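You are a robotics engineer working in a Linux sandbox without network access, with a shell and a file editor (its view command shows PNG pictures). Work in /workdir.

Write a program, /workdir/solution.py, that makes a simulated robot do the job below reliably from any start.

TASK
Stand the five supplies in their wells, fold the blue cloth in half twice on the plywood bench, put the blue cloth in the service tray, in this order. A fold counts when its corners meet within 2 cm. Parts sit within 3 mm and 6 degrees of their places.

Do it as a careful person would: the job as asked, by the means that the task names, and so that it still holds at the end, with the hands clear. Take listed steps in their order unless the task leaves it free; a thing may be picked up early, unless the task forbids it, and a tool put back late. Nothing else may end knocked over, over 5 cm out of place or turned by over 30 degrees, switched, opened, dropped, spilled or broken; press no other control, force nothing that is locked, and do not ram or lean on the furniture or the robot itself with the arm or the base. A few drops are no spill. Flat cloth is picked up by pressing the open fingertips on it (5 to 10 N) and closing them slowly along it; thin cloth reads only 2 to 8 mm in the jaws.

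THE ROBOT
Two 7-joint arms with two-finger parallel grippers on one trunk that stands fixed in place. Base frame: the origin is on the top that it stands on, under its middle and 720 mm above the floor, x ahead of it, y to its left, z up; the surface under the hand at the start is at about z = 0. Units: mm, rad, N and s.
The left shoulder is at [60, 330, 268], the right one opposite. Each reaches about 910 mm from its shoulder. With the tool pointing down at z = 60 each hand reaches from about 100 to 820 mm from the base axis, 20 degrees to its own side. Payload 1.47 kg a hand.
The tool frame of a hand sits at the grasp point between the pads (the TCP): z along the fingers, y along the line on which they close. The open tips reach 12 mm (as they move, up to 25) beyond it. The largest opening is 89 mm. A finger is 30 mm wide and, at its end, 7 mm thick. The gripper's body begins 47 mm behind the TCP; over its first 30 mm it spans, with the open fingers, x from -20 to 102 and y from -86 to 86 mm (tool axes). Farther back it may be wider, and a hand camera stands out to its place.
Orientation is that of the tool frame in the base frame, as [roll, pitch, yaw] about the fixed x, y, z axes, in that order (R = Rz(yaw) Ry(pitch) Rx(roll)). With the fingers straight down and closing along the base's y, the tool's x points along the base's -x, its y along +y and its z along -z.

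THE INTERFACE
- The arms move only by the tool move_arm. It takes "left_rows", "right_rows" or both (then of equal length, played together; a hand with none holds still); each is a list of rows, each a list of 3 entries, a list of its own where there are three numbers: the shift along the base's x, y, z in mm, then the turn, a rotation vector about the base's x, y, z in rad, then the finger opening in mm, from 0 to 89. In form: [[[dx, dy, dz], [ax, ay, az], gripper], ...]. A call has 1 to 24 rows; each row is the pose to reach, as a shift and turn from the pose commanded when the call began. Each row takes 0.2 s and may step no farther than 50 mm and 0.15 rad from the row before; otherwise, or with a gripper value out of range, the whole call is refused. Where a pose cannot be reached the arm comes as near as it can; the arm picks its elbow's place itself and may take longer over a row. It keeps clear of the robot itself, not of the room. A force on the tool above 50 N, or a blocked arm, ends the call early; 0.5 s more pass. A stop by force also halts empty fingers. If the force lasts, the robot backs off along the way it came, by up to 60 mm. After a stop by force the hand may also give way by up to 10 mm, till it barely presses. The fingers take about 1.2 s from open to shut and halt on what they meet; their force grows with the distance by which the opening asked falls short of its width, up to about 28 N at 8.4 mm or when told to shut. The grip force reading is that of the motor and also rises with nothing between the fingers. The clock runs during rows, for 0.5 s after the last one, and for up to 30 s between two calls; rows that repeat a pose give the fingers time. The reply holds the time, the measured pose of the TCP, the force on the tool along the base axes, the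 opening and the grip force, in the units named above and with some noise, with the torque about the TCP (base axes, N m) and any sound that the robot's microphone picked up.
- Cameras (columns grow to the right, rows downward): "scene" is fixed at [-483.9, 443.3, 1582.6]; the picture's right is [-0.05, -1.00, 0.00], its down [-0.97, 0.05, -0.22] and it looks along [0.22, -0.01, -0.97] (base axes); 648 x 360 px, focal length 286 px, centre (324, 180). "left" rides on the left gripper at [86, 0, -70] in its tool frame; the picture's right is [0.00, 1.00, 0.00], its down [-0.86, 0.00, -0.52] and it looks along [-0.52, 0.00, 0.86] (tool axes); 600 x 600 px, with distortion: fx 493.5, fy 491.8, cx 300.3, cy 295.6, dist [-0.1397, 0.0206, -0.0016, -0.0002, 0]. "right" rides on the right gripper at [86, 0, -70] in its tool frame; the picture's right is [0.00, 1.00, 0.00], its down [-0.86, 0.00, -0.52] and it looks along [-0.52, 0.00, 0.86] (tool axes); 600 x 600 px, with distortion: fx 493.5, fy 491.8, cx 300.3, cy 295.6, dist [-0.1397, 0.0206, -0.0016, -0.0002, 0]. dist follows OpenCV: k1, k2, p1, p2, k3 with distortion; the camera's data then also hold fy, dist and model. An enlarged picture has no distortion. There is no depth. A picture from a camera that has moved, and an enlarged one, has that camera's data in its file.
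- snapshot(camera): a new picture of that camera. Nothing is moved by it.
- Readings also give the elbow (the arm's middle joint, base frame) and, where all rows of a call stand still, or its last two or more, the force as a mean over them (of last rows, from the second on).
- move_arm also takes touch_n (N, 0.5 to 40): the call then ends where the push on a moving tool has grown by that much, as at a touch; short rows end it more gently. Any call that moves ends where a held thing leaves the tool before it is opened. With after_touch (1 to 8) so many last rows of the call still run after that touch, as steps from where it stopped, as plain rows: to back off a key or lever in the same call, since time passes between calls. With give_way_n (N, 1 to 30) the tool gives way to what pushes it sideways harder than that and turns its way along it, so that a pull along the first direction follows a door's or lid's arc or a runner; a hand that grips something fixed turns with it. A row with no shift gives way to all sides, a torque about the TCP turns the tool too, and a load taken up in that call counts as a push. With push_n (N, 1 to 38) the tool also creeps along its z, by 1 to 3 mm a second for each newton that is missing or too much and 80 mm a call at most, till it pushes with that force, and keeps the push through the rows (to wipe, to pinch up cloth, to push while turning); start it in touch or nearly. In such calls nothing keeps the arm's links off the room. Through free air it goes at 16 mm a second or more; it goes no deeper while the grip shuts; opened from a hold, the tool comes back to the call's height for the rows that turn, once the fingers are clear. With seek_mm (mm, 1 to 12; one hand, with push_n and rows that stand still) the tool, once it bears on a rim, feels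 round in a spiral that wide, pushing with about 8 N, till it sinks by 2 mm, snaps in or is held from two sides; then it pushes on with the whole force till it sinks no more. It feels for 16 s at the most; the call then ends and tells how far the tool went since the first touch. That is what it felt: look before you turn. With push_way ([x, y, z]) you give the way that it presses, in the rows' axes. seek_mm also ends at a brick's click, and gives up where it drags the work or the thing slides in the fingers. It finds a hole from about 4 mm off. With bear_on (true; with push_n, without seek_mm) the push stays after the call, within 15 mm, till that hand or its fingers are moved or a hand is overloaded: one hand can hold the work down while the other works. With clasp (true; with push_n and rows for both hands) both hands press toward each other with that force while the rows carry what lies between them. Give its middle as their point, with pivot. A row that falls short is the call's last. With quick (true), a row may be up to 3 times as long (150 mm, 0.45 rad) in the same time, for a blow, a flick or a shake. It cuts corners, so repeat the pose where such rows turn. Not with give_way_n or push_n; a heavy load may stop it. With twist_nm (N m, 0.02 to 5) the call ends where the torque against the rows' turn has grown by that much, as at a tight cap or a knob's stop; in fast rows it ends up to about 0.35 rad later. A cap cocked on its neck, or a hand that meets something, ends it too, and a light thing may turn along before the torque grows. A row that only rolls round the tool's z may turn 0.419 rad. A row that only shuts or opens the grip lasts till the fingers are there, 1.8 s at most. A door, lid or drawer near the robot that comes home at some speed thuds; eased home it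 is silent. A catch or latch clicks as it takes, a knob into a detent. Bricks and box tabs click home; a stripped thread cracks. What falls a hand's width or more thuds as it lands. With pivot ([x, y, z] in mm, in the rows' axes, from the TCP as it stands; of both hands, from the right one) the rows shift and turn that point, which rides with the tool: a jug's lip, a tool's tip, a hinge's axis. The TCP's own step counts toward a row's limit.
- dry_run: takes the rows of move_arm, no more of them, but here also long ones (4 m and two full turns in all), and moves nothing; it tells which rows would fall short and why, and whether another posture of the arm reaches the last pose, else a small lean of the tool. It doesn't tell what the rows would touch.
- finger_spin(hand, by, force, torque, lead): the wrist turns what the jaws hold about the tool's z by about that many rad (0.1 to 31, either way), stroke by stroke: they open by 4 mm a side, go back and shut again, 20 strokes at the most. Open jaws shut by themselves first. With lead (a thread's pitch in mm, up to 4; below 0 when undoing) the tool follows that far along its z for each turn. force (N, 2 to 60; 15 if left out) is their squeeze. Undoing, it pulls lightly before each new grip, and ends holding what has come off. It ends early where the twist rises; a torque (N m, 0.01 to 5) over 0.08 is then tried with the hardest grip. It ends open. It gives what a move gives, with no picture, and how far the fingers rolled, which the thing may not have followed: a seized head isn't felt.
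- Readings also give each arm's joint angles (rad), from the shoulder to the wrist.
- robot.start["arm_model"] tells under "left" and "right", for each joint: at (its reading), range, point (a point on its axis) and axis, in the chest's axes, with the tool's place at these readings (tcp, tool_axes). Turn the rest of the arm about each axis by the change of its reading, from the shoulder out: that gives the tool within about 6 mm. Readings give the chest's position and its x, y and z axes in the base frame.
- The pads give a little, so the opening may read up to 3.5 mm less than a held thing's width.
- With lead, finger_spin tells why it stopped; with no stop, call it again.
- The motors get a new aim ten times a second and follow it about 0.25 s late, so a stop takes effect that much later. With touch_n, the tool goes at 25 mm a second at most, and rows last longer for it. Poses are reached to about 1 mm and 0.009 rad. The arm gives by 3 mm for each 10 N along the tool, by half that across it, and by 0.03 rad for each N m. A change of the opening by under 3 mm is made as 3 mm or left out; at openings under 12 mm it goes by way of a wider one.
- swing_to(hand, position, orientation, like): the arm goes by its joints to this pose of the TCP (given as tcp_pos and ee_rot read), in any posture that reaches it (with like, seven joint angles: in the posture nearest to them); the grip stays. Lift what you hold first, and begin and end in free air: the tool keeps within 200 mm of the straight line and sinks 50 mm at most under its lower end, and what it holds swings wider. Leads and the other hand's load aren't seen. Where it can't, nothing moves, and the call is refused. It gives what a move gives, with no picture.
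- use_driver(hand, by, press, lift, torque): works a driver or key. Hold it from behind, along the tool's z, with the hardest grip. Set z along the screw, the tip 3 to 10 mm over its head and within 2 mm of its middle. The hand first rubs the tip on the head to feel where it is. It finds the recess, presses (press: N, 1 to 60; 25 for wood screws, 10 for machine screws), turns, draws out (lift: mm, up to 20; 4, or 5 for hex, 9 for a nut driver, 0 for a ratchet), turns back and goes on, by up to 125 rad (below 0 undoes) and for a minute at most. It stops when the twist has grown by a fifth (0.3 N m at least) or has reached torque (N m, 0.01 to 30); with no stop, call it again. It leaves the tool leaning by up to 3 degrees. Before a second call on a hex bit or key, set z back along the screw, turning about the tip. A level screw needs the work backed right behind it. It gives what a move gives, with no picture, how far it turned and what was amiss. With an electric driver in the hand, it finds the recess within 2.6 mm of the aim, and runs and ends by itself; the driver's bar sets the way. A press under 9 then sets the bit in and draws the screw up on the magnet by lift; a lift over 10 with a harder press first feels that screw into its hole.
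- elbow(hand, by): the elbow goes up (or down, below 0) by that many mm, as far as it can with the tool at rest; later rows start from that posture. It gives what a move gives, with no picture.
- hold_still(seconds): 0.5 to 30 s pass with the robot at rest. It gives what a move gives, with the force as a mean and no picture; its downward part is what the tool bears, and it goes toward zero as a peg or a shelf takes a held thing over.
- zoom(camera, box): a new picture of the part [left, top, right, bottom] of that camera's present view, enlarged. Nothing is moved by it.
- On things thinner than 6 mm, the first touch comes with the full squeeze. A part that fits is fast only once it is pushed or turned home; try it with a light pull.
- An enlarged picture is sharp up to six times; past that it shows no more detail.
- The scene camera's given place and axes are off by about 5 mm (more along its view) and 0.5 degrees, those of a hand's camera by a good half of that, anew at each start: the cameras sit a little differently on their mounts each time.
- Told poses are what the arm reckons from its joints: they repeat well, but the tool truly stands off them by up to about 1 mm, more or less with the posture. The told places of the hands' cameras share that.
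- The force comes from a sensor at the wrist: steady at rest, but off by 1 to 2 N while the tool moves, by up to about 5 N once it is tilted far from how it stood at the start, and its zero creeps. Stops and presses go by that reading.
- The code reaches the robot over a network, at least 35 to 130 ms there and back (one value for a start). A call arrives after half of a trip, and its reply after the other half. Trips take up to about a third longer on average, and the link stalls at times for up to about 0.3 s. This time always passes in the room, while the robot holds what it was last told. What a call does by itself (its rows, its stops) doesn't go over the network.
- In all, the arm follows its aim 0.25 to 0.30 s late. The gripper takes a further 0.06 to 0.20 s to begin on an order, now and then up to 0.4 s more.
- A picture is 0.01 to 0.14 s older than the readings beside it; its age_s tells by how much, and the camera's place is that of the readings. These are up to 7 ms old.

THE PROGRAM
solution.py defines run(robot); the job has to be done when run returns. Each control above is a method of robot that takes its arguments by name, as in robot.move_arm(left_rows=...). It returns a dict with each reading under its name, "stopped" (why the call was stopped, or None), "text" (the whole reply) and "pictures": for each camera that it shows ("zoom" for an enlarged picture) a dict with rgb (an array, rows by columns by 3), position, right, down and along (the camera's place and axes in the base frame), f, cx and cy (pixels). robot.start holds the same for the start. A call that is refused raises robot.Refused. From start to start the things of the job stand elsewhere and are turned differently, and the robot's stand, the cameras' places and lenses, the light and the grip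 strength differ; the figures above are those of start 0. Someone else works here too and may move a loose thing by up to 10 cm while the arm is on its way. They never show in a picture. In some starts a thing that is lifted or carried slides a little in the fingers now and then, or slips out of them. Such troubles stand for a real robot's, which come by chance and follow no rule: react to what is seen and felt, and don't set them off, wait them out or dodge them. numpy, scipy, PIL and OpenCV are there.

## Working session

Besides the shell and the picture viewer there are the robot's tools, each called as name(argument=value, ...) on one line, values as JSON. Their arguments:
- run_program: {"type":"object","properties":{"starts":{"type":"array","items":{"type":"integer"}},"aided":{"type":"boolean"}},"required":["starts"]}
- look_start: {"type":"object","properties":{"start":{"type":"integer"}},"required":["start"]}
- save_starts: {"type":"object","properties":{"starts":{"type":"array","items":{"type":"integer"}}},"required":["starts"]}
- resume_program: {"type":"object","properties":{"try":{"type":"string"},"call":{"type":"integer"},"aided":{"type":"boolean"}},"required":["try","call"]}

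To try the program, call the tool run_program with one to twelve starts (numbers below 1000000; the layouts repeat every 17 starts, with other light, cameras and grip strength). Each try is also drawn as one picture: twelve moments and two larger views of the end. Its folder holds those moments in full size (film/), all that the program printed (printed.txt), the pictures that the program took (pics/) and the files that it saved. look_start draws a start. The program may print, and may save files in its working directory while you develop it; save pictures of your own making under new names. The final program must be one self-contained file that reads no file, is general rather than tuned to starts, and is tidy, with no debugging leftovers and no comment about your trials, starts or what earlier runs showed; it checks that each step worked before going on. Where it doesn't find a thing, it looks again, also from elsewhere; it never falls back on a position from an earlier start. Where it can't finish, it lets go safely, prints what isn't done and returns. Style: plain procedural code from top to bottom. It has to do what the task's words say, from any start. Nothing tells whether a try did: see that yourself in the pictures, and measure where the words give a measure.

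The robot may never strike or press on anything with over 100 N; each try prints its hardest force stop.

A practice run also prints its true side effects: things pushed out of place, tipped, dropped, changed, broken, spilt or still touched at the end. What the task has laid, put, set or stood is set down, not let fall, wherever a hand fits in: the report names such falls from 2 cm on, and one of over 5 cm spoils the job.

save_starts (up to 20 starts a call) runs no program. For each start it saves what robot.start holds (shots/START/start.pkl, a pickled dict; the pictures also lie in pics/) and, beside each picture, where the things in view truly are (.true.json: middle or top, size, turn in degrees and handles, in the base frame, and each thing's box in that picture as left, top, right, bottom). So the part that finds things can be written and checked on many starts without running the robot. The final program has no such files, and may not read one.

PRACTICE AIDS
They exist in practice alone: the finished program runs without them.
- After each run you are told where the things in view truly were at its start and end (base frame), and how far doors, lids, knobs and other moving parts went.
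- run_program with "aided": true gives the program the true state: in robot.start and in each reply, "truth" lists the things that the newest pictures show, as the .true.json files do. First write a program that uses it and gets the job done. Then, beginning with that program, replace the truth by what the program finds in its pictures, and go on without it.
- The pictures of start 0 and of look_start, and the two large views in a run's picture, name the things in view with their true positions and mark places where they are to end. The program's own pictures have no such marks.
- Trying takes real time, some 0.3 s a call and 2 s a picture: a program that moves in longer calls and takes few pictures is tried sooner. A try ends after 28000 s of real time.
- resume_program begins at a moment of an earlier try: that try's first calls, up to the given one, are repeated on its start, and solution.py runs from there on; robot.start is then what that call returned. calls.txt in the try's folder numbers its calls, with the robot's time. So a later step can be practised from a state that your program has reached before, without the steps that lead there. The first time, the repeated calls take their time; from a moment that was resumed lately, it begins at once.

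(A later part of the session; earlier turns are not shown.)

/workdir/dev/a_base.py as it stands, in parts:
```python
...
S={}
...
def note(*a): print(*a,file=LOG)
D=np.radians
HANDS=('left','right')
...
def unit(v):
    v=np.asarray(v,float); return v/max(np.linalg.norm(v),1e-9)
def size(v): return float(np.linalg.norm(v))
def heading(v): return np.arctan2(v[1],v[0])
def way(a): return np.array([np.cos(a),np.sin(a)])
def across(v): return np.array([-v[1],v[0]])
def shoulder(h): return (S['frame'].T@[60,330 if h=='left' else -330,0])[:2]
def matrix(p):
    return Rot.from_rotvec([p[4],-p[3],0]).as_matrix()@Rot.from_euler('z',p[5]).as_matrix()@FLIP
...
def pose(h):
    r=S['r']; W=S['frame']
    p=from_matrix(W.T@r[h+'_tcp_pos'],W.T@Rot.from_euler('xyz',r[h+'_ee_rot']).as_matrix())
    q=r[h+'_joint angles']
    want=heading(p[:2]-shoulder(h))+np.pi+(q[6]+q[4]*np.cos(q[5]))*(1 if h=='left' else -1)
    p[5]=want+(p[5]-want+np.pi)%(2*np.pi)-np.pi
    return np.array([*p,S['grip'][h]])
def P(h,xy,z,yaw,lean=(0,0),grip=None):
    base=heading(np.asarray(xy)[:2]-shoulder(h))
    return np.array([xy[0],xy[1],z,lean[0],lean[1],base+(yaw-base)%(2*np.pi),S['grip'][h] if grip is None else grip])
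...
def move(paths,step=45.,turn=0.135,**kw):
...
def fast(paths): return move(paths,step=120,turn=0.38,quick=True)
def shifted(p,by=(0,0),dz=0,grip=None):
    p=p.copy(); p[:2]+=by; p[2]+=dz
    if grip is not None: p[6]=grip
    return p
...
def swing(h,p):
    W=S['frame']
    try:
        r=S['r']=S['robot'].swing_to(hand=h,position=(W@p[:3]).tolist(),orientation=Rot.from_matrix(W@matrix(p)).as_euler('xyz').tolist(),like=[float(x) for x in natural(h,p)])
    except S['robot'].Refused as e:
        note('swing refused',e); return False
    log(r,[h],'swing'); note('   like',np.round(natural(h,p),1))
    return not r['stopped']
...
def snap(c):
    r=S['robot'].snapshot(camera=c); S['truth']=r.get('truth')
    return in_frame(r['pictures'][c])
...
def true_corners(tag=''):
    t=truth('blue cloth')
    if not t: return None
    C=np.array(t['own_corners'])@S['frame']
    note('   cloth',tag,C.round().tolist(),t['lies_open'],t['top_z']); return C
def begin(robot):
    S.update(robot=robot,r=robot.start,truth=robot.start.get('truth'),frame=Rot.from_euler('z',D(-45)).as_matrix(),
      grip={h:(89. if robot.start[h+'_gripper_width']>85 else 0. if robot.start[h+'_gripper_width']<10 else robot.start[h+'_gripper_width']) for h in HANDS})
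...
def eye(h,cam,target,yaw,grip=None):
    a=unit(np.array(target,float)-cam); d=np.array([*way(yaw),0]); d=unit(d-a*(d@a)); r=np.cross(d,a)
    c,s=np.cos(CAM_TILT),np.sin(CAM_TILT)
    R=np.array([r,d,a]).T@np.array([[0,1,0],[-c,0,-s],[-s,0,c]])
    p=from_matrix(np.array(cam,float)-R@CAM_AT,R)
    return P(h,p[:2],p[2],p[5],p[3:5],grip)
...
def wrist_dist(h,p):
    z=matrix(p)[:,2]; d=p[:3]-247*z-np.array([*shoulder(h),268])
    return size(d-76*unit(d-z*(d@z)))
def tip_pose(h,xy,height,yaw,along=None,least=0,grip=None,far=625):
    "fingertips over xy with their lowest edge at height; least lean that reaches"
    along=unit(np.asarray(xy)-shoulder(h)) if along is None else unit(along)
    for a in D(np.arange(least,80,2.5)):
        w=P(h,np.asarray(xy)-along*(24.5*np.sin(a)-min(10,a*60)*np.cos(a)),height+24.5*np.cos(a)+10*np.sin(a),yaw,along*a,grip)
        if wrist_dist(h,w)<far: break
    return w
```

View /tmp/m.png

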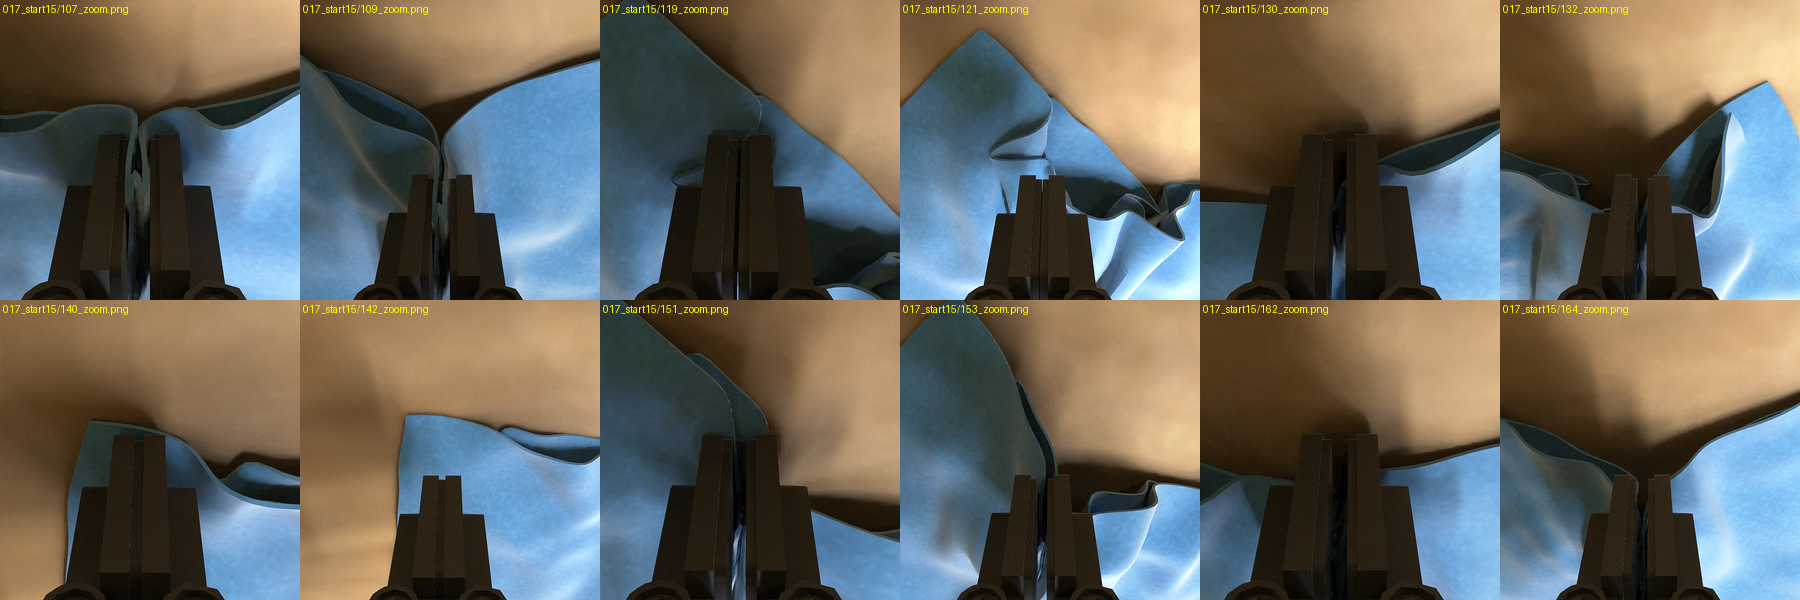

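```bash
cd /workdir; ls; ls dev dev/old; cat dev/a_base.py
```

```text
dev
pics
runs
shots
solution.py
start0
summ.py
dev:
a_base.py
base0.py
exp.py
grid.py
kin.py
lib1.py
lib2.py
mont.py
old

dev/old:
exp.py
lib1.py
lib2.py
import numpy as np, cv2, pickle, json
from scipy.spatial.transform import Rotation as Rot
from scipy.optimize import least_squares
S={}
LOG=open('log.txt','a',buffering=1)
np.set_printoptions(precision=1,suppress=True,linewidth=200)
def note(*a): print(*a,file=LOG)
D=np.radians
HANDS=('left','right')
FLIP=np.diag([-1.,1,-1])
def unit(v):
    v=np.asarray(v,float); return v/max(np.linalg.norm(v),1e-9)
def size(v): return float(np.linalg.norm(v))
def heading(v): return np.arctan2(v[1],v[0])
def way(a): return np.array([np.cos(a),np.sin(a)])
def across(v): return np.array([-v[1],v[0]])
def shoulder(h): return (S['frame'].T@[60,330 if h=='left' else -330,0])[:2]
def matrix(p):
    return Rot.from_rotvec([p[4],-p[3],0]).as_matrix()@Rot.from_euler('z',p[5]).as_matrix()@FLIP
def from_matrix(pos,R):
    z=R[:,2]; lean=unit(z[:2])*np.arccos(np.clip(-z[2],-1,1))
    T=Rot.from_rotvec([lean[1],-lean[0],0]).as_matrix().T@R@FLIP
    return np.array([*pos,*lean,np.arctan2(T[1,0],T[0,0])])
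def pose(h):
    r=S['r']; W=S['frame']
    p=from_matrix(W.T@r[h+'_tcp_pos'],W.T@Rot.from_euler('xyz',r[h+'_ee_rot']).as_matrix())
    q=r[h+'_joint angles']
    want=heading(p[:2]-shoulder(h))+np.pi+(q[6]+q[4]*np.cos(q[5]))*(1 if h=='left' else -1)
    p[5]=want+(p[5]-want+np.pi)%(2*np.pi)-np.pi
    return np.array([*p,S['grip'][h]])
def P(h,xy,z,yaw,lean=(0,0),grip=None):
    base=heading(np.asarray(xy)[:2]-shoulder(h))
    return np.array([xy[0],xy[1],z,lean[0],lean[1],base+(yaw-base)%(2*np.pi),S['grip'][h] if grip is None else grip])
def log(r,hs,tag=''):
    for h in hs:
        p=pose(h)
        note(f"{r['time']:6.1f} {tag} {h[0]} {p[:3]} l{np.degrees(p[3:5]).round()} y{np.degrees(p[5]):.0f} F{S['frame'].T@r[h+'_wrist_force']} w{r[h+'_gripper_width']} q{np.round(r[h+'_joint angles'],1).tolist()}")
    std=('time:','left_','right_','chest','left joints','right joints','stops so far')
    for l in r['text'].split('\n'):
        if not l.startswith(std): note('    >>',l)
def rows_from(h,ps):
    p0=pose(h); R0=matrix(p0); W=S['frame']
    return [[(W@(p[:3]-p0[:3])).tolist(),(W@Rot.from_matrix(matrix(p)@R0.T).as_rotvec()).tolist(),float(np.clip(p[6],0,89))] for p in ps]
def move(paths,step=45.,turn=0.135,**kw):
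    route={h:[pose(h)]+[np.array(p,float) for p in ps] for h,ps in paths.items()}
    rows={h:[] for h in paths}
    for i in range(len(next(iter(paths.values())))):
        legs={h:w[i+1]-w[i] for h,w in route.items()}
        n=int(np.ceil(max(max(1,size(d[:3])/step,(size(d[3:5])+abs(d[5]))/turn) for d in legs.values())))
        for h,d in legs.items(): rows[h]+=[route[h][i]+d*k/n for k in range(1,n+1)]
    total=len(next(iter(rows.values()))); k=0
    while k<total:
        args={h+'_rows':rows_from(h,rows[h][k:k+24]) for h in paths}
        m=min([i for v in args.values() for i,r in enumerate(v) if size(r[1])>2.4]+[24,total-k])
        r=S['r']=S['robot'].move_arm(**{a:v[:m] for a,v in args.items()},**kw); k+=m
        for h in paths: S['grip'][h]=rows[h][k-1][6]
        log(r,paths)
        if r['stopped'] or 'short by' in r['text']: return False
    return True
def fast(paths): return move(paths,step=120,turn=0.38,quick=True)
def shifted(p,by=(0,0),dz=0,grip=None):
    p=p.copy(); p[:2]+=by; p[2]+=dz
    if grip is not None: p[6]=grip
    return p
def natural(h,p):
    s=1 if h=='right' else -1
    rel=p[:3]-247*matrix(p)[:,2]-[*shoulder(h),268]
    hd=heading(rel); r=size(rel[:2])-60; far=np.clip(np.hypot(r,rel[2]),120,640)
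    q2=np.pi/2-np.arctan2(rel[2],r)-np.arccos(np.clip((298**2+far**2-351**2)/(2*298*far),-1,1))-0.18
    q4=np.pi+0.39-np.arccos(np.clip((298**2+351**2-far**2)/(2*298*351),-1,1))
    return [s*(hd+heading(S['frame'][:2,0])),q2,0,q4,0,max(0.3,q4-q2-p[3:5]@way(hd)),s*(np.pi-(p[5]-hd))]
def swing(h,p):
    W=S['frame']
    try:
        r=S['r']=S['robot'].swing_to(hand=h,position=(W@p[:3]).tolist(),orientation=Rot.from_matrix(W@matrix(p)).as_euler('xyz').tolist(),like=[float(x) for x in natural(h,p)])
    except S['robot'].Refused as e:
        note('swing refused',e); return False
    log(r,[h],'swing'); note('   like',np.round(natural(h,p),1))
    return not r['stopped']
def in_frame(pic):
    pic=dict(pic)
    for k in ('position','right','down','along'): pic[k]=S['frame'].T@np.array(pic[k],float)
    return pic
def snap(c):
    r=S['robot'].snapshot(camera=c); S['truth']=r.get('truth')
    return in_frame(r['pictures'][c])
def truth(name):
    for t in S['truth'] or []:
        if t['name']==name and 'centre' in t: return t
def true_corners(tag=''):
    t=truth('blue cloth')
    if not t: return None
    C=np.array(t['own_corners'])@S['frame']
    note('   cloth',tag,C.round().tolist(),t['lies_open'],t['top_z']); return C
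def begin(robot):
    S.update(robot=robot,r=robot.start,truth=robot.start.get('truth'),frame=Rot.from_euler('z',D(-45)).as_matrix(),
      grip={h:(89. if robot.start[h+'_gripper_width']>85 else 0. if robot.start[h+'_gripper_width']<10 else robot.start[h+'_gripper_width']) for h in HANDS})
CAM_AT=np.array([86,0,-70.]); CAM_TILT=D(31.15)
def eye(h,cam,target,yaw,grip=None):
    a=unit(np.array(target,float)-cam); d=np.array([*way(yaw),0]); d=unit(d-a*(d@a)); r=np.cross(d,a)
    c,s=np.cos(CAM_TILT),np.sin(CAM_TILT)
    R=np.array([r,d,a]).T@np.array([[0,1,0],[-c,0,-s],[-s,0,c]])
    p=from_matrix(np.array(cam,float)-R@CAM_AT,R)
    return P(h,p[:2],p[2],p[5],p[3:5],grip)
def project(pic,pts):
    d=np.asarray(pts,float)-pic['position']; z=d@pic['along']
    z=np.where(z>1,z,np.nan); x=d@pic['right']/z; y=d@pic['down']/z
    k1,k2,p1,p2,k3=pic.get('dist',np.zeros(5)); r2=x*x+y*y
    s=np.where(r2<1.3,1+r2*(k1+r2*(k2+r2*k3)),np.nan)
    return np.stack([pic['cx']+pic['f']*(x*s+2*p1*x*y+p2*(r2+2*x*x)),pic['cy']+pic.get('fy',pic['f'])*(y*s+p1*(r2+2*y*y)+2*p2*x*y)],-1)
def wrist_dist(h,p):
    z=matrix(p)[:,2]; d=p[:3]-247*z-np.array([*shoulder(h),268])
    return size(d-76*unit(d-z*(d@z)))
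def tip_pose(h,xy,height,yaw,along=None,least=0,grip=None,far=625):
    "fingertips over xy with their lowest edge at height; least lean that reaches"
    along=unit(np.asarray(xy)-shoulder(h)) if along is None else unit(along)
    for a in D(np.arange(least,80,2.5)):
        w=P(h,np.asarray(xy)-along*(24.5*np.sin(a)-min(10,a*60)*np.cos(a)),height+24.5*np.cos(a)+10*np.sin(a),yaw,along*a,grip)
        if wrist_dist(h,w)<far: break
    return w
```

```bash
cd /workdir; cat dev/exp.py; echo ------; diff <(cat dev/a_base.py) runs/015_start15/solution.py | head -200
```

```text
SG={'left':1,'right':-1}
def pad_pose(h,q,d,height,grip,yaw=None,least=0,along=None):
    side=across(d)
    if side@(q-shoulder(h))<0: side=-side
    return tip_pose(h,q,height,heading(-side) if yaw is None else yaw,side if along is None else along,least,grip,632)
def pinch(ws,n=7,dz=8):
    move({h:[shifted(w,dz=dz)] for h,w in ws.items()},step=20)
    ws={h:pose(h) for h in ws}; w0=next(iter(ws.values()))[6]
    gs=[w0]*3+list(np.arange(w0-6,8,-6))+[0,0]
    move({h:[shifted(w,(0.05*k,0),0,g) for k,g in enumerate(gs)] for h,w in ws.items()},push_n=n)
    note('pinched',{h:S['r'][h+'_gripper_width'] for h in ws})
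def let_go(ds):
    ws={h:pose(h) for h in ds}
    move({h:[shifted(w,ds[h]*g/2,0,g) for g in (14,26,38)]+[shifted(w,ds[h]*(19+k/2),k,38) for k in (10,30,60)]+[shifted(w,ds[h]*50,100,38)] for h,w in ws.items()})
def both(tag,pics=HANDS):
    snap('scene'); C=true_corners(tag)
    for h in pics: snap(h)
    return C
def park(): fast({'left':[P('left',(200,380),330,D(180),(D(20),0),40)]})
def look(tag,c=(700,200),z=450):
    park(); fast({'right':[eye('right',np.array([*c,z]),[*c,0],D(180),89)]}); snap('right'); return true_corners(tag)
def go(ps,**kw): return move({h:[p[h] for p in ps] for h in ps[0]},**kw)


def tipext(w): return np.interp(w,[40,50,60,70,80,89],[24.5,22.6,21,18.5,15.5,12])
def run(robot):
    begin(robot)
    swing('right',P('right',(700,160),200,D(90),grip=40))
    for k,(at,w0,tw,n) in enumerate([(165,88,0,7),(165,60,20,7),(80,44,0,7),(250,70,0,7),(165,44,25,7),(120,56,0,12)]):
        snap('scene'); C=true_corners()
        A=(C[0,:2]+C[3,:2])/2; B=C[2,:2]; eu=unit(B-A); ev=across(eu)
        q=A+eu*at+ev*(18+tw*0.4)
        w=P('right',q,tipext(w0)+3,heading(ev)+D(tw),grip=w0)
        fast({'right':[shifted(w,dz=50)]})
        move({'right':[shifted(w,dz=5)]},step=20)
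        p=pose('right'); gs=[w0]*3+list(np.arange(w0-6,8,-6))+[0,0]
        move({'right':[shifted(p,(0.05*i,0),0,g) for i,g in enumerate(gs)]},push_n=n)
        S['robot'].zoom(camera='right',box=[150,220,450,520])
        p=pose('right'); move({'right':[shifted(p,(0,0),45)]},step=20)
        S['robot'].zoom(camera='right',box=[100,120,500,520])
        note('RES',at,w0,tw,n,S['r']['right_gripper_width'])
        move({'right':[shifted(p,dz=2)]},step=20)
        p=pose('right'); gs=list(np.arange(14,w0,8))+[w0]
        move({'right':[shifted(p,(0.05*i,0),0,g) for i,g in enumerate([0,0]+gs)]},push_n=3)
        move({'right':[shifted(pose('right'),dz=60)]})
    snap('scene'); true_corners()
------
120a121,176
> SG={'left':1,'right':-1}
> def pad_pose(h,q,d,height,grip,yaw=None,least=0,along=None):
>     side=across(d)
>     if side@(q-shoulder(h))<0: side=-side
>     return tip_pose(h,q,height,heading(-side) if yaw is None else yaw,side if along is None else along,least,grip,632)
> def pinch(ws,n=7,dz=8):
>     move({h:[shifted(w,dz=dz)] for h,w in ws.items()},step=20)
>     ws={h:pose(h) for h in ws}; w0=next(iter(ws.values()))[6]
>     gs=[w0]*3+list(np.arange(w0-6,8,-6))+[0,0]
>     move({h:[shifted(w,(0.05*k,0),0,g) for k,g in enumerate(gs)] for h,w in ws.items()},push_n=n)
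>     note('pinched',{h:S['r'][h+'_gripper_width'] for h in ws})
> def let_go(ds):
>     ws={h:pose(h) for h in ds}
>     move({h:[shifted(w,ds[h]*g/2,0,g) for g in (14,26,38)]+[shifted(w,ds[h]*(19+k/2),k,38) for k in (10,30,60)]+[shifted(w,ds[h]*50,100,38)] for h,w in ws.items()})
> def both(tag,pics=HANDS):
>     snap('scene'); C=true_corners(tag)
>     for h in pics: snap(h)
>     return C
> def park(): fast({'left':[P('left',(200,380),330,D(180),(D(20),0),40)]})
> def look(tag,c=(700,200),z=450):
>     park(); fast({'right':[eye('right',np.array([*c,z]),[*c,0],D(180),89)]}); snap('right'); return true_corners(tag)
> def go(ps,**kw): return move({h:[p[h] for p in ps] for h in ps[0]},**kw)
> def run(robot):
>     begin(robot); UL=555; W0=36
>     C=true_corners('start'); FL,FR,BR,BL=C[:,:2]
>     eu=unit(BR-BL); ev=across(eu); side={'left':14,'right':18}
>     K={'left':BL+unit(FL-BL)*164,'right':BR+unit(FR-BR)*165}
>     ws={h:pad_pose(h,K[h]+eu*SG[h]*side[h],ev,0,W0) for h in HANDS}
>     swing('right',shifted(ws['right'],dz=250)); swing('left',shifted(ws['left'],dz=200))
>     fast({h:[shifted(w,dz=60)] for h,w in ws.items()})
>     pinch(ws); both('pinched')
>     span=size((pose('left')-pose('right'))[:2])-size(pose('left')[3:5])*14
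>     def pair(v,z): return {'left':tip_pose('left',(UL+14,v),z,D(180),least=15),'right':tip_pose('right',(UL+312,v),z,D(180))}
>     move({h:[shifted(pose(h),dz=190)] for h in HANDS},step=30)
>     go([pair(50,190)])
>     both('hang')
>     go([pair(100,145),pair(230,60),pair(300,9)],step=35)
>     both('down')
>     let_go({h:ev for h in HANDS})
>     C=look('fold1')
>     note('pairs',size(C[0]-C[3]),size(C[1]-C[2]))
>     A=(C[0,:2]+C[3,:2])/2; B=(C[1,:2]+C[2,:2])/2; eu=unit(B-A); ev=across(eu); M=(A+B)/2+ev*75
>     w=pad_pose('right',M,eu,0,56,heading(-ev))
>     fast({'right':[shifted(w,dz=60)]}); pinch({'right':w},dz=8); both('pinched2',['right'])
>     move({'right':[shifted(pose('right'),dz=190)]},step=30)
>     both('hang2',['right'])
>     def one(v,z): return {'right':tip_pose('right',(640,v),z,D(180))}
>     go([one(50,190)])
>     fast({'left':[eye('left',np.array([400,250,200.]),[640,50,100],D(140),40)]})
>     both('hang2')
>     park()
>     go([one(100,135),one(230,55),one(290,11)],step=35)
>     both('down2',['right'])
>     let_go({'right':np.array([0,1.])})
>     C=look('fold2',(640,220),350)
>     note('spread',max(size(a-b) for a in C for b in C))
```

View /workdir/start0/pics/000_scene.png

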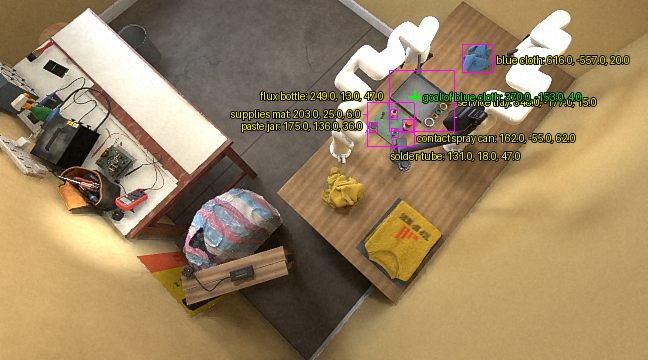

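```bash
cd /workdir; cat summ.py; python3 summ.py | head -80; ls shots/0 shots/0/pics; cat shots/0/pics/*scene*.true.json | head -150
```

```text
import json,pickle,sys
for s in range(17):
    st=pickle.load(open(f'shots/{s}/start.pkl','rb'))
    print('---',s,st['left_tcp_pos'],st['left_ee_rot'],st['right_tcp_pos'],st['right_ee_rot'],st['chest position'], st['pictures']['scene']['position'], st['pictures']['scene']['f'])
    seen={}
    for c in ['scene','left','right']:
        for t in json.load(open(f'shots/{s}/pics/000_{c}.true.json'))['things']:
            t.pop('box',None)
            seen[json.dumps(t)]=t
    for t in seen.values():
        if t['name']=='blue cloth': print('  cloth',t['centre'],t['top_z'],t['lies_open'])
        else: print('  ',t['name'],t.get('centre',t.get('top')),t.get('size'),t.get('yaw'),t.get('tilt'))
--- 0 [390.7, -30.9, 303.8] [3.141, 0.0, 3.141] [355.7, -533.0, 348.3] [-3.141, 0.0, -3.141] [-0.2, 0.1, 267.8] [-483.9  443.3 1582.6] 286.2
   contact spray can [162.0, -55.0, 62.0] [38.0, 38.0, 100.0] 104.0 0
   flux bottle [249.0, 13.0, 47.0] [32.0, 32.0, 70.0] -58.0 0
   solder tube [131.0, 18.0, 47.0] [24.0, 24.0, 70.0] -116.0 0
   paste jar [175.0, 136.0, 36.0] [44.0, 44.0, 48.0] -151.0 0
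  cloth [616.0, -557.0, 20.0] 63.0 0.24
   plywood bench [134.0, -219.0, 0.0] [1740.0, 840.0] 135.0 None
   service tray [370.0, -153.0, 4.0] [236.0, 236.0] 135.0 None
   service tray [346.0, -177.0, 15.0] [244.0, 312.0, 30.0] 135.0 0
   supplies mat [203.0, 25.0, 6.0] [200.0, 200.0, 12.0] 136.0 0
--- 1 [463.1, -0.9, 242.9] [-3.141, 0.0, -3.141] [376.1, -378.4, 302.2] [-3.142, 0.0, 3.142] [0.2, 0.2, 268.0] [ 342.7   -2.1 1526.7] 265.3
   contact spray can [99.0, 173.0, 62.0] [38.0, 38.0, 100.0] 23.0 0
   flux bottle [139.0, 110.0, 47.0] [32.0, 32.0, 70.0] 151.0 0
   glue tube [10.0, 170.0, 10.0] [20.0, 20.0, 60.0] 43.0 90
   paste jar [194.0, 144.0, 36.0] [44.0, 44.0, 48.0] -33.0 0
  cloth [483.0, -496.0, 21.0] 60.0 0.22
   plywood bench [64.0, -148.0, 0.0] [1740.0, 840.0] 135.0 None
   service tray [300.0, -82.0, 4.0] [236.0, 236.0] 135.0 None
   service tray [276.0, -106.0, 15.0] [244.0, 312.0, 30.0] 135.0 0
   supplies mat [134.0, 106.0, 6.0] [200.0, 200.0, 12.0] 135.0 0
--- 2 [462.6, -24.1, 248.2] [-3.141, 0.002, 3.141] [474.7, -417.4, 314.2] [-3.141, 0.0, -3.14] [-0.0, -0.0, 267.9] [-129.5 -201.8 1570.5] 352.5
   contact spray can [147.0, -28.0, 62.0] [38.0, 38.0, 100.0] -109.0 0
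   flux bottle [65.0, 171.0, 16.0] [32.0, 32.0, 70.0] 45.0 90
   solder tube [249.0, 184.0, 12.0] [24.0, 24.0, 70.0] -36.0 90
   glue tube [120.0, 214.0, 10.0] [20.0, 20.0, 60.0] 40.0 90
   paste jar [124.0, 49.0, 36.0] [44.0, 44.0, 48.0] 52.0 0
  cloth [532.0, -486.0, 24.0] 68.0 0.19
   plywood bench [99.0, -184.0, 0.0] [1740.0, 840.0] 135.0 None
   service tray [335.0, -117.0, 4.0] [236.0, 236.0] 135.0 None
   service tray [311.0, -141.0, 15.0] [244.0, 312.0, 30.0] 135.0 0
   supplies mat [170.0, 71.0, 6.0] [200.0, 200.0, 12.0] 135.0 0
--- 3 [390.4, -37.2, 337.2] [-3.14, 0.0, -3.142] [452.3, -440.0, 291.2] [3.141, 0.0, -3.142] [-0.0, 0.0, 267.9] [-408.9  370.6 1599.7] 242.8
   contact spray can [182.0, -20.0, 62.0] [38.0, 38.0, 100.0] 41.0 0
   flux bottle [325.0, 113.0, 16.0] [32.0, 32.0, 70.0] 134.0 90
   paste jar [181.0, 157.0, 36.0] [44.0, 44.0, 48.0] 10.0 0
  cloth [650.0, -525.0, 22.0] 71.0 0.21
   plywood bench [134.0, -219.0, 0.0] [1740.0, 840.0] 135.0 None
   service tray [370.0, -153.0, 4.0] [236.0, 236.0] 135.0 None
   service tray [346.0, -177.0, 15.0] [244.0, 312.0, 30.0] 135.0 0
   supplies mat [184.0, 44.0, 6.0] [200.0, 200.0, 12.0] 134.0 0
--- 4 [462.1, -25.3, 320.1] [-3.141, 0.0, 3.141] [407.0, -495.3, 311.1] [3.142, 0.0, -3.138] [0.1, -0.1, 267.9] [ 539.   153.1 1519.7] 325.9
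   contact spray can [235.0, 30.0, 62.0] [38.0, 38.0, 100.0] 41.0 0
   flux bottle [128.0, -6.0, 47.0] [32.0, 32.0, 70.0] 164.0 0
   solder tube [314.0, 61.0, 47.0] [24.0, 24.0, 70.0] -116.0 0
   glue tube [131.0, -85.0, 10.0] [20.0, 20.0, 60.0] 129.0 90
  cloth [640.0, -556.0, 21.0] 64.0 0.21
   plywood bench [134.0, -219.0, 0.0] [1740.0, 840.0] 135.0 None
   service tray [370.0, -153.0, 4.0] [236.0, 236.0] 135.0 None
   service tray [346.0, -177.0, 15.0] [244.0, 312.0, 30.0] 135.0 0
   supplies mat [176.0, 69.0, 6.0] [200.0, 200.0, 12.0] 131.0 0
--- 5 [462.8, 5.9, 325.5] [-3.142, 0.0, -3.141] [393.4, -448.6, 278.2] [3.141, 0.0, 3.14] [-0.1, 0.0, 268.1] [ 194.8  141.8 1598.3] 332.9
   contact spray can [87.0, -57.0, 19.0] [38.0, 38.0, 100.0] 140.0 90
   flux bottle [132.0, 176.0, 47.0] [32.0, 32.0, 70.0] 153.0 0
   paste jar [249.0, 142.0, 36.0] [44.0, 44.0, 48.0] -78.0 0
  cloth [589.0, -484.0, 22.0] 64.0 0.23
   plywood bench [99.0, -184.0, 0.0] [1740.0, 840.0] 135.0 None
   service tray [335.0, -117.0, 4.0] [236.0, 236.0] 135.0 None
   service tray [311.0, -141.0, 15.0] [244.0, 312.0, 30.0] 135.0 0
   supplies mat [183.0, 85.0, 6.0] [200.0, 200.0, 12.0] 141.0 0
--- 6 [390.1, -36.0, 309.5] [-3.142, 0.0, -3.141] [412.1, -393.3, 287.1] [3.14, 0.0, 3.141] [0.1, 0.1, 267.9] [-101.8 -173.4 1593.7] 361.3
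   contact spray can [184.0, 59.0, 62.0] [38.0, 38.0, 100.0] 41.0 0
   flux bottle [196.0, -39.0, 47.0] [32.0, 32.0, 70.0] -137.0 0
   solder tube [183.0, 159.0, 47.0] [24.0, 24.0, 70.0] -149.0 0
   glue tube [263.0, 112.0, 42.0] [20.0, 20.0, 60.0] -81.0 0
   paste jar [240.0, 6.0, 36.0] [44.0, 44.0, 48.0] -123.0 0
  cloth [583.0, -537.0, 22.0] 69.0 0.22
   service tray [370.0, -153.0, 4.0] [236.0, 236.0] 135.0 None
   service tray [346.0, -177.0, 15.0] [244.0, 312.0, 30.0] 135.0 0
   supplies mat [198.0, 42.0, 6.0] [200.0, 200.0, 12.0] 134.0 0
--- 7 [462.5, 18.8, 248.0] [-3.141, 0.0, 3.141] [303.6, -428.6, 253.4] [-3.141, 0.0, -3.142] [-0.1, -0.2, 268.1] [1442.1  836.7 1049.8] 412.9
   contact spray can [141.0, -39.0, 62.0] [38.0, 38.0, 100.0] -34.0 0
   flux bottle [105.0, 116.0, 47.0] [32.0, 32.0, 70.0] -11.0 0
   solder tube [122.0, 40.0, 47.0] [24.0, 24.0, 70.0] 132.0 0
   glue tube [243.0, 185.0, 10.0] [20.0, 20.0, 60.0] -52.0 90
   paste jar [233.0, 48.0, 36.0] [44.0, 44.0, 48.0] 19.0 0
  cloth [528.0, -497.0, 20.0] 64.0 0.24
   plywood bench [99.0, -184.0, 0.0] [1740.0, 840.0] 135.0 None
   service tray [335.0, -117.0, 4.0] [236.0, 236.0] 135.0 None
   service tray [311.0, -141.0, 15.0] [244.0, 312.0, 30.0] 135.0 0
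   supplies mat [163.0, 76.0, 6.0] [200.0, 200.0, 12.0] 132.0 0
shots/0:
pics
start.pkl

shots/0/pics:
000_left.json
000_left.png
000_left.true.json
000_right.json
000_right.png
000_right.true.json
000_scene.json
000_scene.png
000_scene.true.json
{"time_s": 0.0, "things": [{"name": "contact spray can", "centre": [162.0, -55.0, 62.0], "size": [38.0, 38.0, 100.0], "yaw": 104.0, "tilt": 0, "foot_top_z": [12.0, 112.0], "box": [402, 119, 413, 132]}, {"name": "flux bottle", "centre": [249.0, 13.0, 47.0], "size": [32.0, 32.0, 70.0], "yaw": -58.0, "tilt": 0, "foot_top_z": [12.0, 82.0], "box": [390, 109, 397, 119]}, {"name": "solder tube", "centre": [131.0, 18.0, 47.0], "size": [24.0, 24.0, 70.0], "yaw": -116.0, "tilt": 0, "foot_top_z": [12.0, 82.0], "box": [391, 128, 398, 137]}, {"name": "paste jar", "centre": [175.0, 136.0, 36.0], "size": [44.0, 44.0, 48.0], "yaw": -151.0, "tilt": 0, "foot_top_z": [12.0, 60.0], "box": [369, 122, 377, 132]}, {"name": "blue cloth", "centre": [616.0, -557.0, 20.0], "corners": [[537.0, -467.0, 13.0], [538.0, -608.0, 9.0], [680.0, -662.0, 4.0], [697.0, -531.0, 16.0]], "top_z": 63.0, "own_corners": [[680.0, -662.0, 4.0], [686.0, -559.0, 2.0], [576.0, -476.0, 1.0], [577.0, -641.0, 5.0]], "lies_open": 0.24, "box": [462, 44, 492, 72]}, {"name": "plywood bench", "top": [134.0, -219.0, 0.0], "size": [1740.0, 840.0], "yaw": 135.0}, {"name": "service tray", "top": [370.0, -153.0, 4.0], "size": [236.0, 236.0], "yaw": 135.0}, {"name": "service tray", "centre": [346.0, -177.0, 15.0], "size": [244.0, 312.0, 30.0], "yaw": 135.0, "tilt": 0, "foot_top_z": [0.0, 30.0], "box": [389, 70, 454, 131]}, {"name": "supplies mat", "centre": [203.0, 25.0, 6.0], "size": [200.0, 200.0, 12.0], "yaw": 136.0, "tilt": 0, "foot_top_z": [0.0, 12.0], "box": [367, 102, 414, 146]}]}Exception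 ignored on flushing sys.stdout:
BrokenPipeError: [Errno 32] Broken pipe
```

```bash
cd /workdir; cat > dev/b_fold.py <<'EOF'

SG={'left':1,'right':-1}
def tip_reach(w): return np.interp(w,[40,50,60,70,80,89],[24.5,22.6,21,18.5,15.5,12])
def lowest(p):
    "height of the lowest fingertip corner"
    R=matrix(p); return p[2]+R[2,2]*tip_reach(p[6])-10*abs(R[2,0])-(p[6]/2+5)*abs(R[2,1])
def hold(h,at,yaw,along=None,least=0,grip=None,far=628,grasp=None):
    "pose that has the tool's point grasp at the given place, with the least lean that reaches"
    grasp=S['grasp'][h] if grasp is None else grasp
    along=unit(np.asarray(at)[:2]-shoulder(h)) if along is None else unit(along)
    for a in D(np.arange(least,88,2.)):
        p=P(h,at,at[2],yaw,along*a,grip); p[:3]-=matrix(p)@grasp
        p[2]+=max(0,2-lowest(p))
        if wrist_dist(h,p)<far: break
    return p
def pinch_pose(h,q,yaw,along,least,grip):
    p=tip_pose(h,q,0,yaw,along,least,grip,630); p[2]-=lowest(p); return p
def pinch(ws,qs,n=7):
    move({h:[shifted(w,dz=8)] for h,w in ws.items()},step=20)
    m=int(max(w[6] for w in ws.values())//6)
    now={h:pose(h) for h in ws}
    move({h:[shifted(w,(0.05*k,0),0,g) for k,g in enumerate([w[6]]*3+list(np.linspace(w[6],6,m)[1:])+[0,0])] for h,w in now.items()},push_n=n)
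    for h in ws:
        p=pose(h); S['grasp'][h]=matrix(p).T@(np.array([*qs[h],lowest(p)])-p[:3])
    note('pinched',{h:(S['r'][h+'_gripper_width'],S['grasp'][h]) for h in ws})
def held(h):
    p=pose(h); return p[:3]+matrix(p)@S['grasp'][h]
def let_go(hs,d,wide=30):
    rows={}
    for h in hs:
        w=pose(h); rows[h]=[]
        for g,by,dz in ((14,7,0),(22,11,0),(wide,wide/2,3),(wide,wide/2+4,15),(wide,wide/2+10,40),(wide,wide/2+20,80)):
            p=shifted(w,d*by,dz,g); p[2]+=max(0,2-lowest(p)); rows[h].append(p)
    move(rows)
def both(tag,pics=HANDS):
    snap('scene'); C=true_corners(tag)
    for h in pics: snap(h)
    return C
def park(): fast({'left':[P('left',(200,380),330,D(180),(D(20),0),40)]})
def look(tag,c=(700,200),z=450):
    park(); fast({'right':[eye('right',np.array([*c,z]),[*c,0],D(180),89)]}); snap('right'); return true_corners(tag)
def go(ps,**kw): return move({h:[p[h] for p in ps] for h in ps[0]},**kw)
EOF
cat > dev/exp.py <<'EOF'

def run(robot):
    begin(robot); S['grasp']={}; W0=36
    C=true_corners('start'); FL,FR,BR,BL=C[:,:2]
    eu=unit(BR-BL); ev=across(eu); side={'left':14,'right':18}
    K={'left':BL+unit(FL-BL)*164,'right':BR+unit(FR-BR)*165}
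    qs={h:K[h]+eu*SG[h]*side[h] for h in HANDS}
    ws={h:pinch_pose(h,qs[h],heading(-eu),eu,0,W0) for h in HANDS}
    swing('right',shifted(ws['right'],dz=250)); swing('left',shifted(ws['left'],dz=200))
    fast({h:[shifted(w,dz=60)] for h,w in ws.items()})
    pinch(ws,qs); both('pinched')
    span=size(qs['left']-qs['right'])
    def pair(L,th,z,least=15): return {'left':hold('left',(*L,z),th+np.pi,least=least),'right':hold('right',(*(L+way(th)*span),z),th+np.pi)}
    move({h:[shifted(pose(h),dz=190)] for h in HANDS},step=30)
    th=D(-65); E=np.array([527,250.]); n=-across(way(th))
    L0=held('left')[:2]; L1=E-n*190
    go([pair(L0+(L1-L0)*f,heading(eu)+(th-heading(eu))*f,185) for f in (0.25,0.5,0.75,1)],step=35)
    both('hang')
    go([pair(E-n*165,th,148),pair(E-n*70,th,62),pair(E,th,8)],step=35)
    both('down')
    let_go(HANDS,n)
    C=look('fold1',(660,150))
    note('pairs',size(C[0]-C[3]),size(C[1]-C[2]))
EOF
cat dev/a_base.py dev/b_fold.py dev/exp.py > solution.py; python3 -c "import solution"; rm -f log.txt
```

```text
(no output)
```

resume_program(try="008_start15", call=56, aided=true)

```text
start 15: the program ran to its end; ended at 160 s after 21 calls; force stops 0; side effects: none; picture: runs/018_start15/film.png
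truly, at the start (base frame, mm): contact spray can middle [216.0, 65.0, 62.0], turned -113.0 degrees; flux bottle middle [114.0, 159.0, 47.0], turned 14.0 degrees; solder tube middle [125.0, 67.0, 47.0], turned 105.0 degrees; glue tube middle [171.0, 123.0, 42.0], turned 141.0 degrees; paste jar middle [237.0, 149.0, 36.0], turned 62.0 degrees; blue cloth middle [558.0, -431.0, 22.0], its own corners [[617.0, -528.0, 10.0], [620.0, -424.0, 1.0], [548.0, -343.0, 1.0], [523.0, -533.0, 2.0]], 20% lying open; plywood bench top [134.0, -149.0, 0.0], turned 135.0 degrees; service tray top [371.0, -82.0, 4.0], turned 135.0 degrees; service tray middle [346.0, -106.0, 15.0], turned 135.0 degrees; supplies mat middle [197.0, 119.0, 6.0], turned 135.0 degrees
truly, at the end (base frame, mm): contact spray can middle [216.0, 65.0, 62.0], turned -113.0 degrees; flux bottle middle [114.0, 159.0, 47.0], turned 14.0 degrees; solder tube middle [125.0, 67.0, 47.0], turned 105.0 degrees; glue tube middle [171.0, 123.0, 42.0], turned 141.0 degrees; paste jar middle [237.0, 149.0, 36.0], turned 62.0 degrees; blue cloth middle [560.0, -365.0, 3.0], its own corners [[691.0, -232.0, 3.0], [573.0, -529.0, 22.0], [559.0, -543.0, 1.0], [687.0, -234.0, 2.0]], 50% lying open; plywood bench top [134.0, -149.0, 0.0], turned 135.0 degrees; service tray top [371.0, -82.0, 4.0], turned 135.0 degrees; supplies mat middle [197.0, 119.0, 6.0], turned 135.0 degrees; service tray middle [346.0, -106.0, 15.0], turned 135.0 degrees
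```

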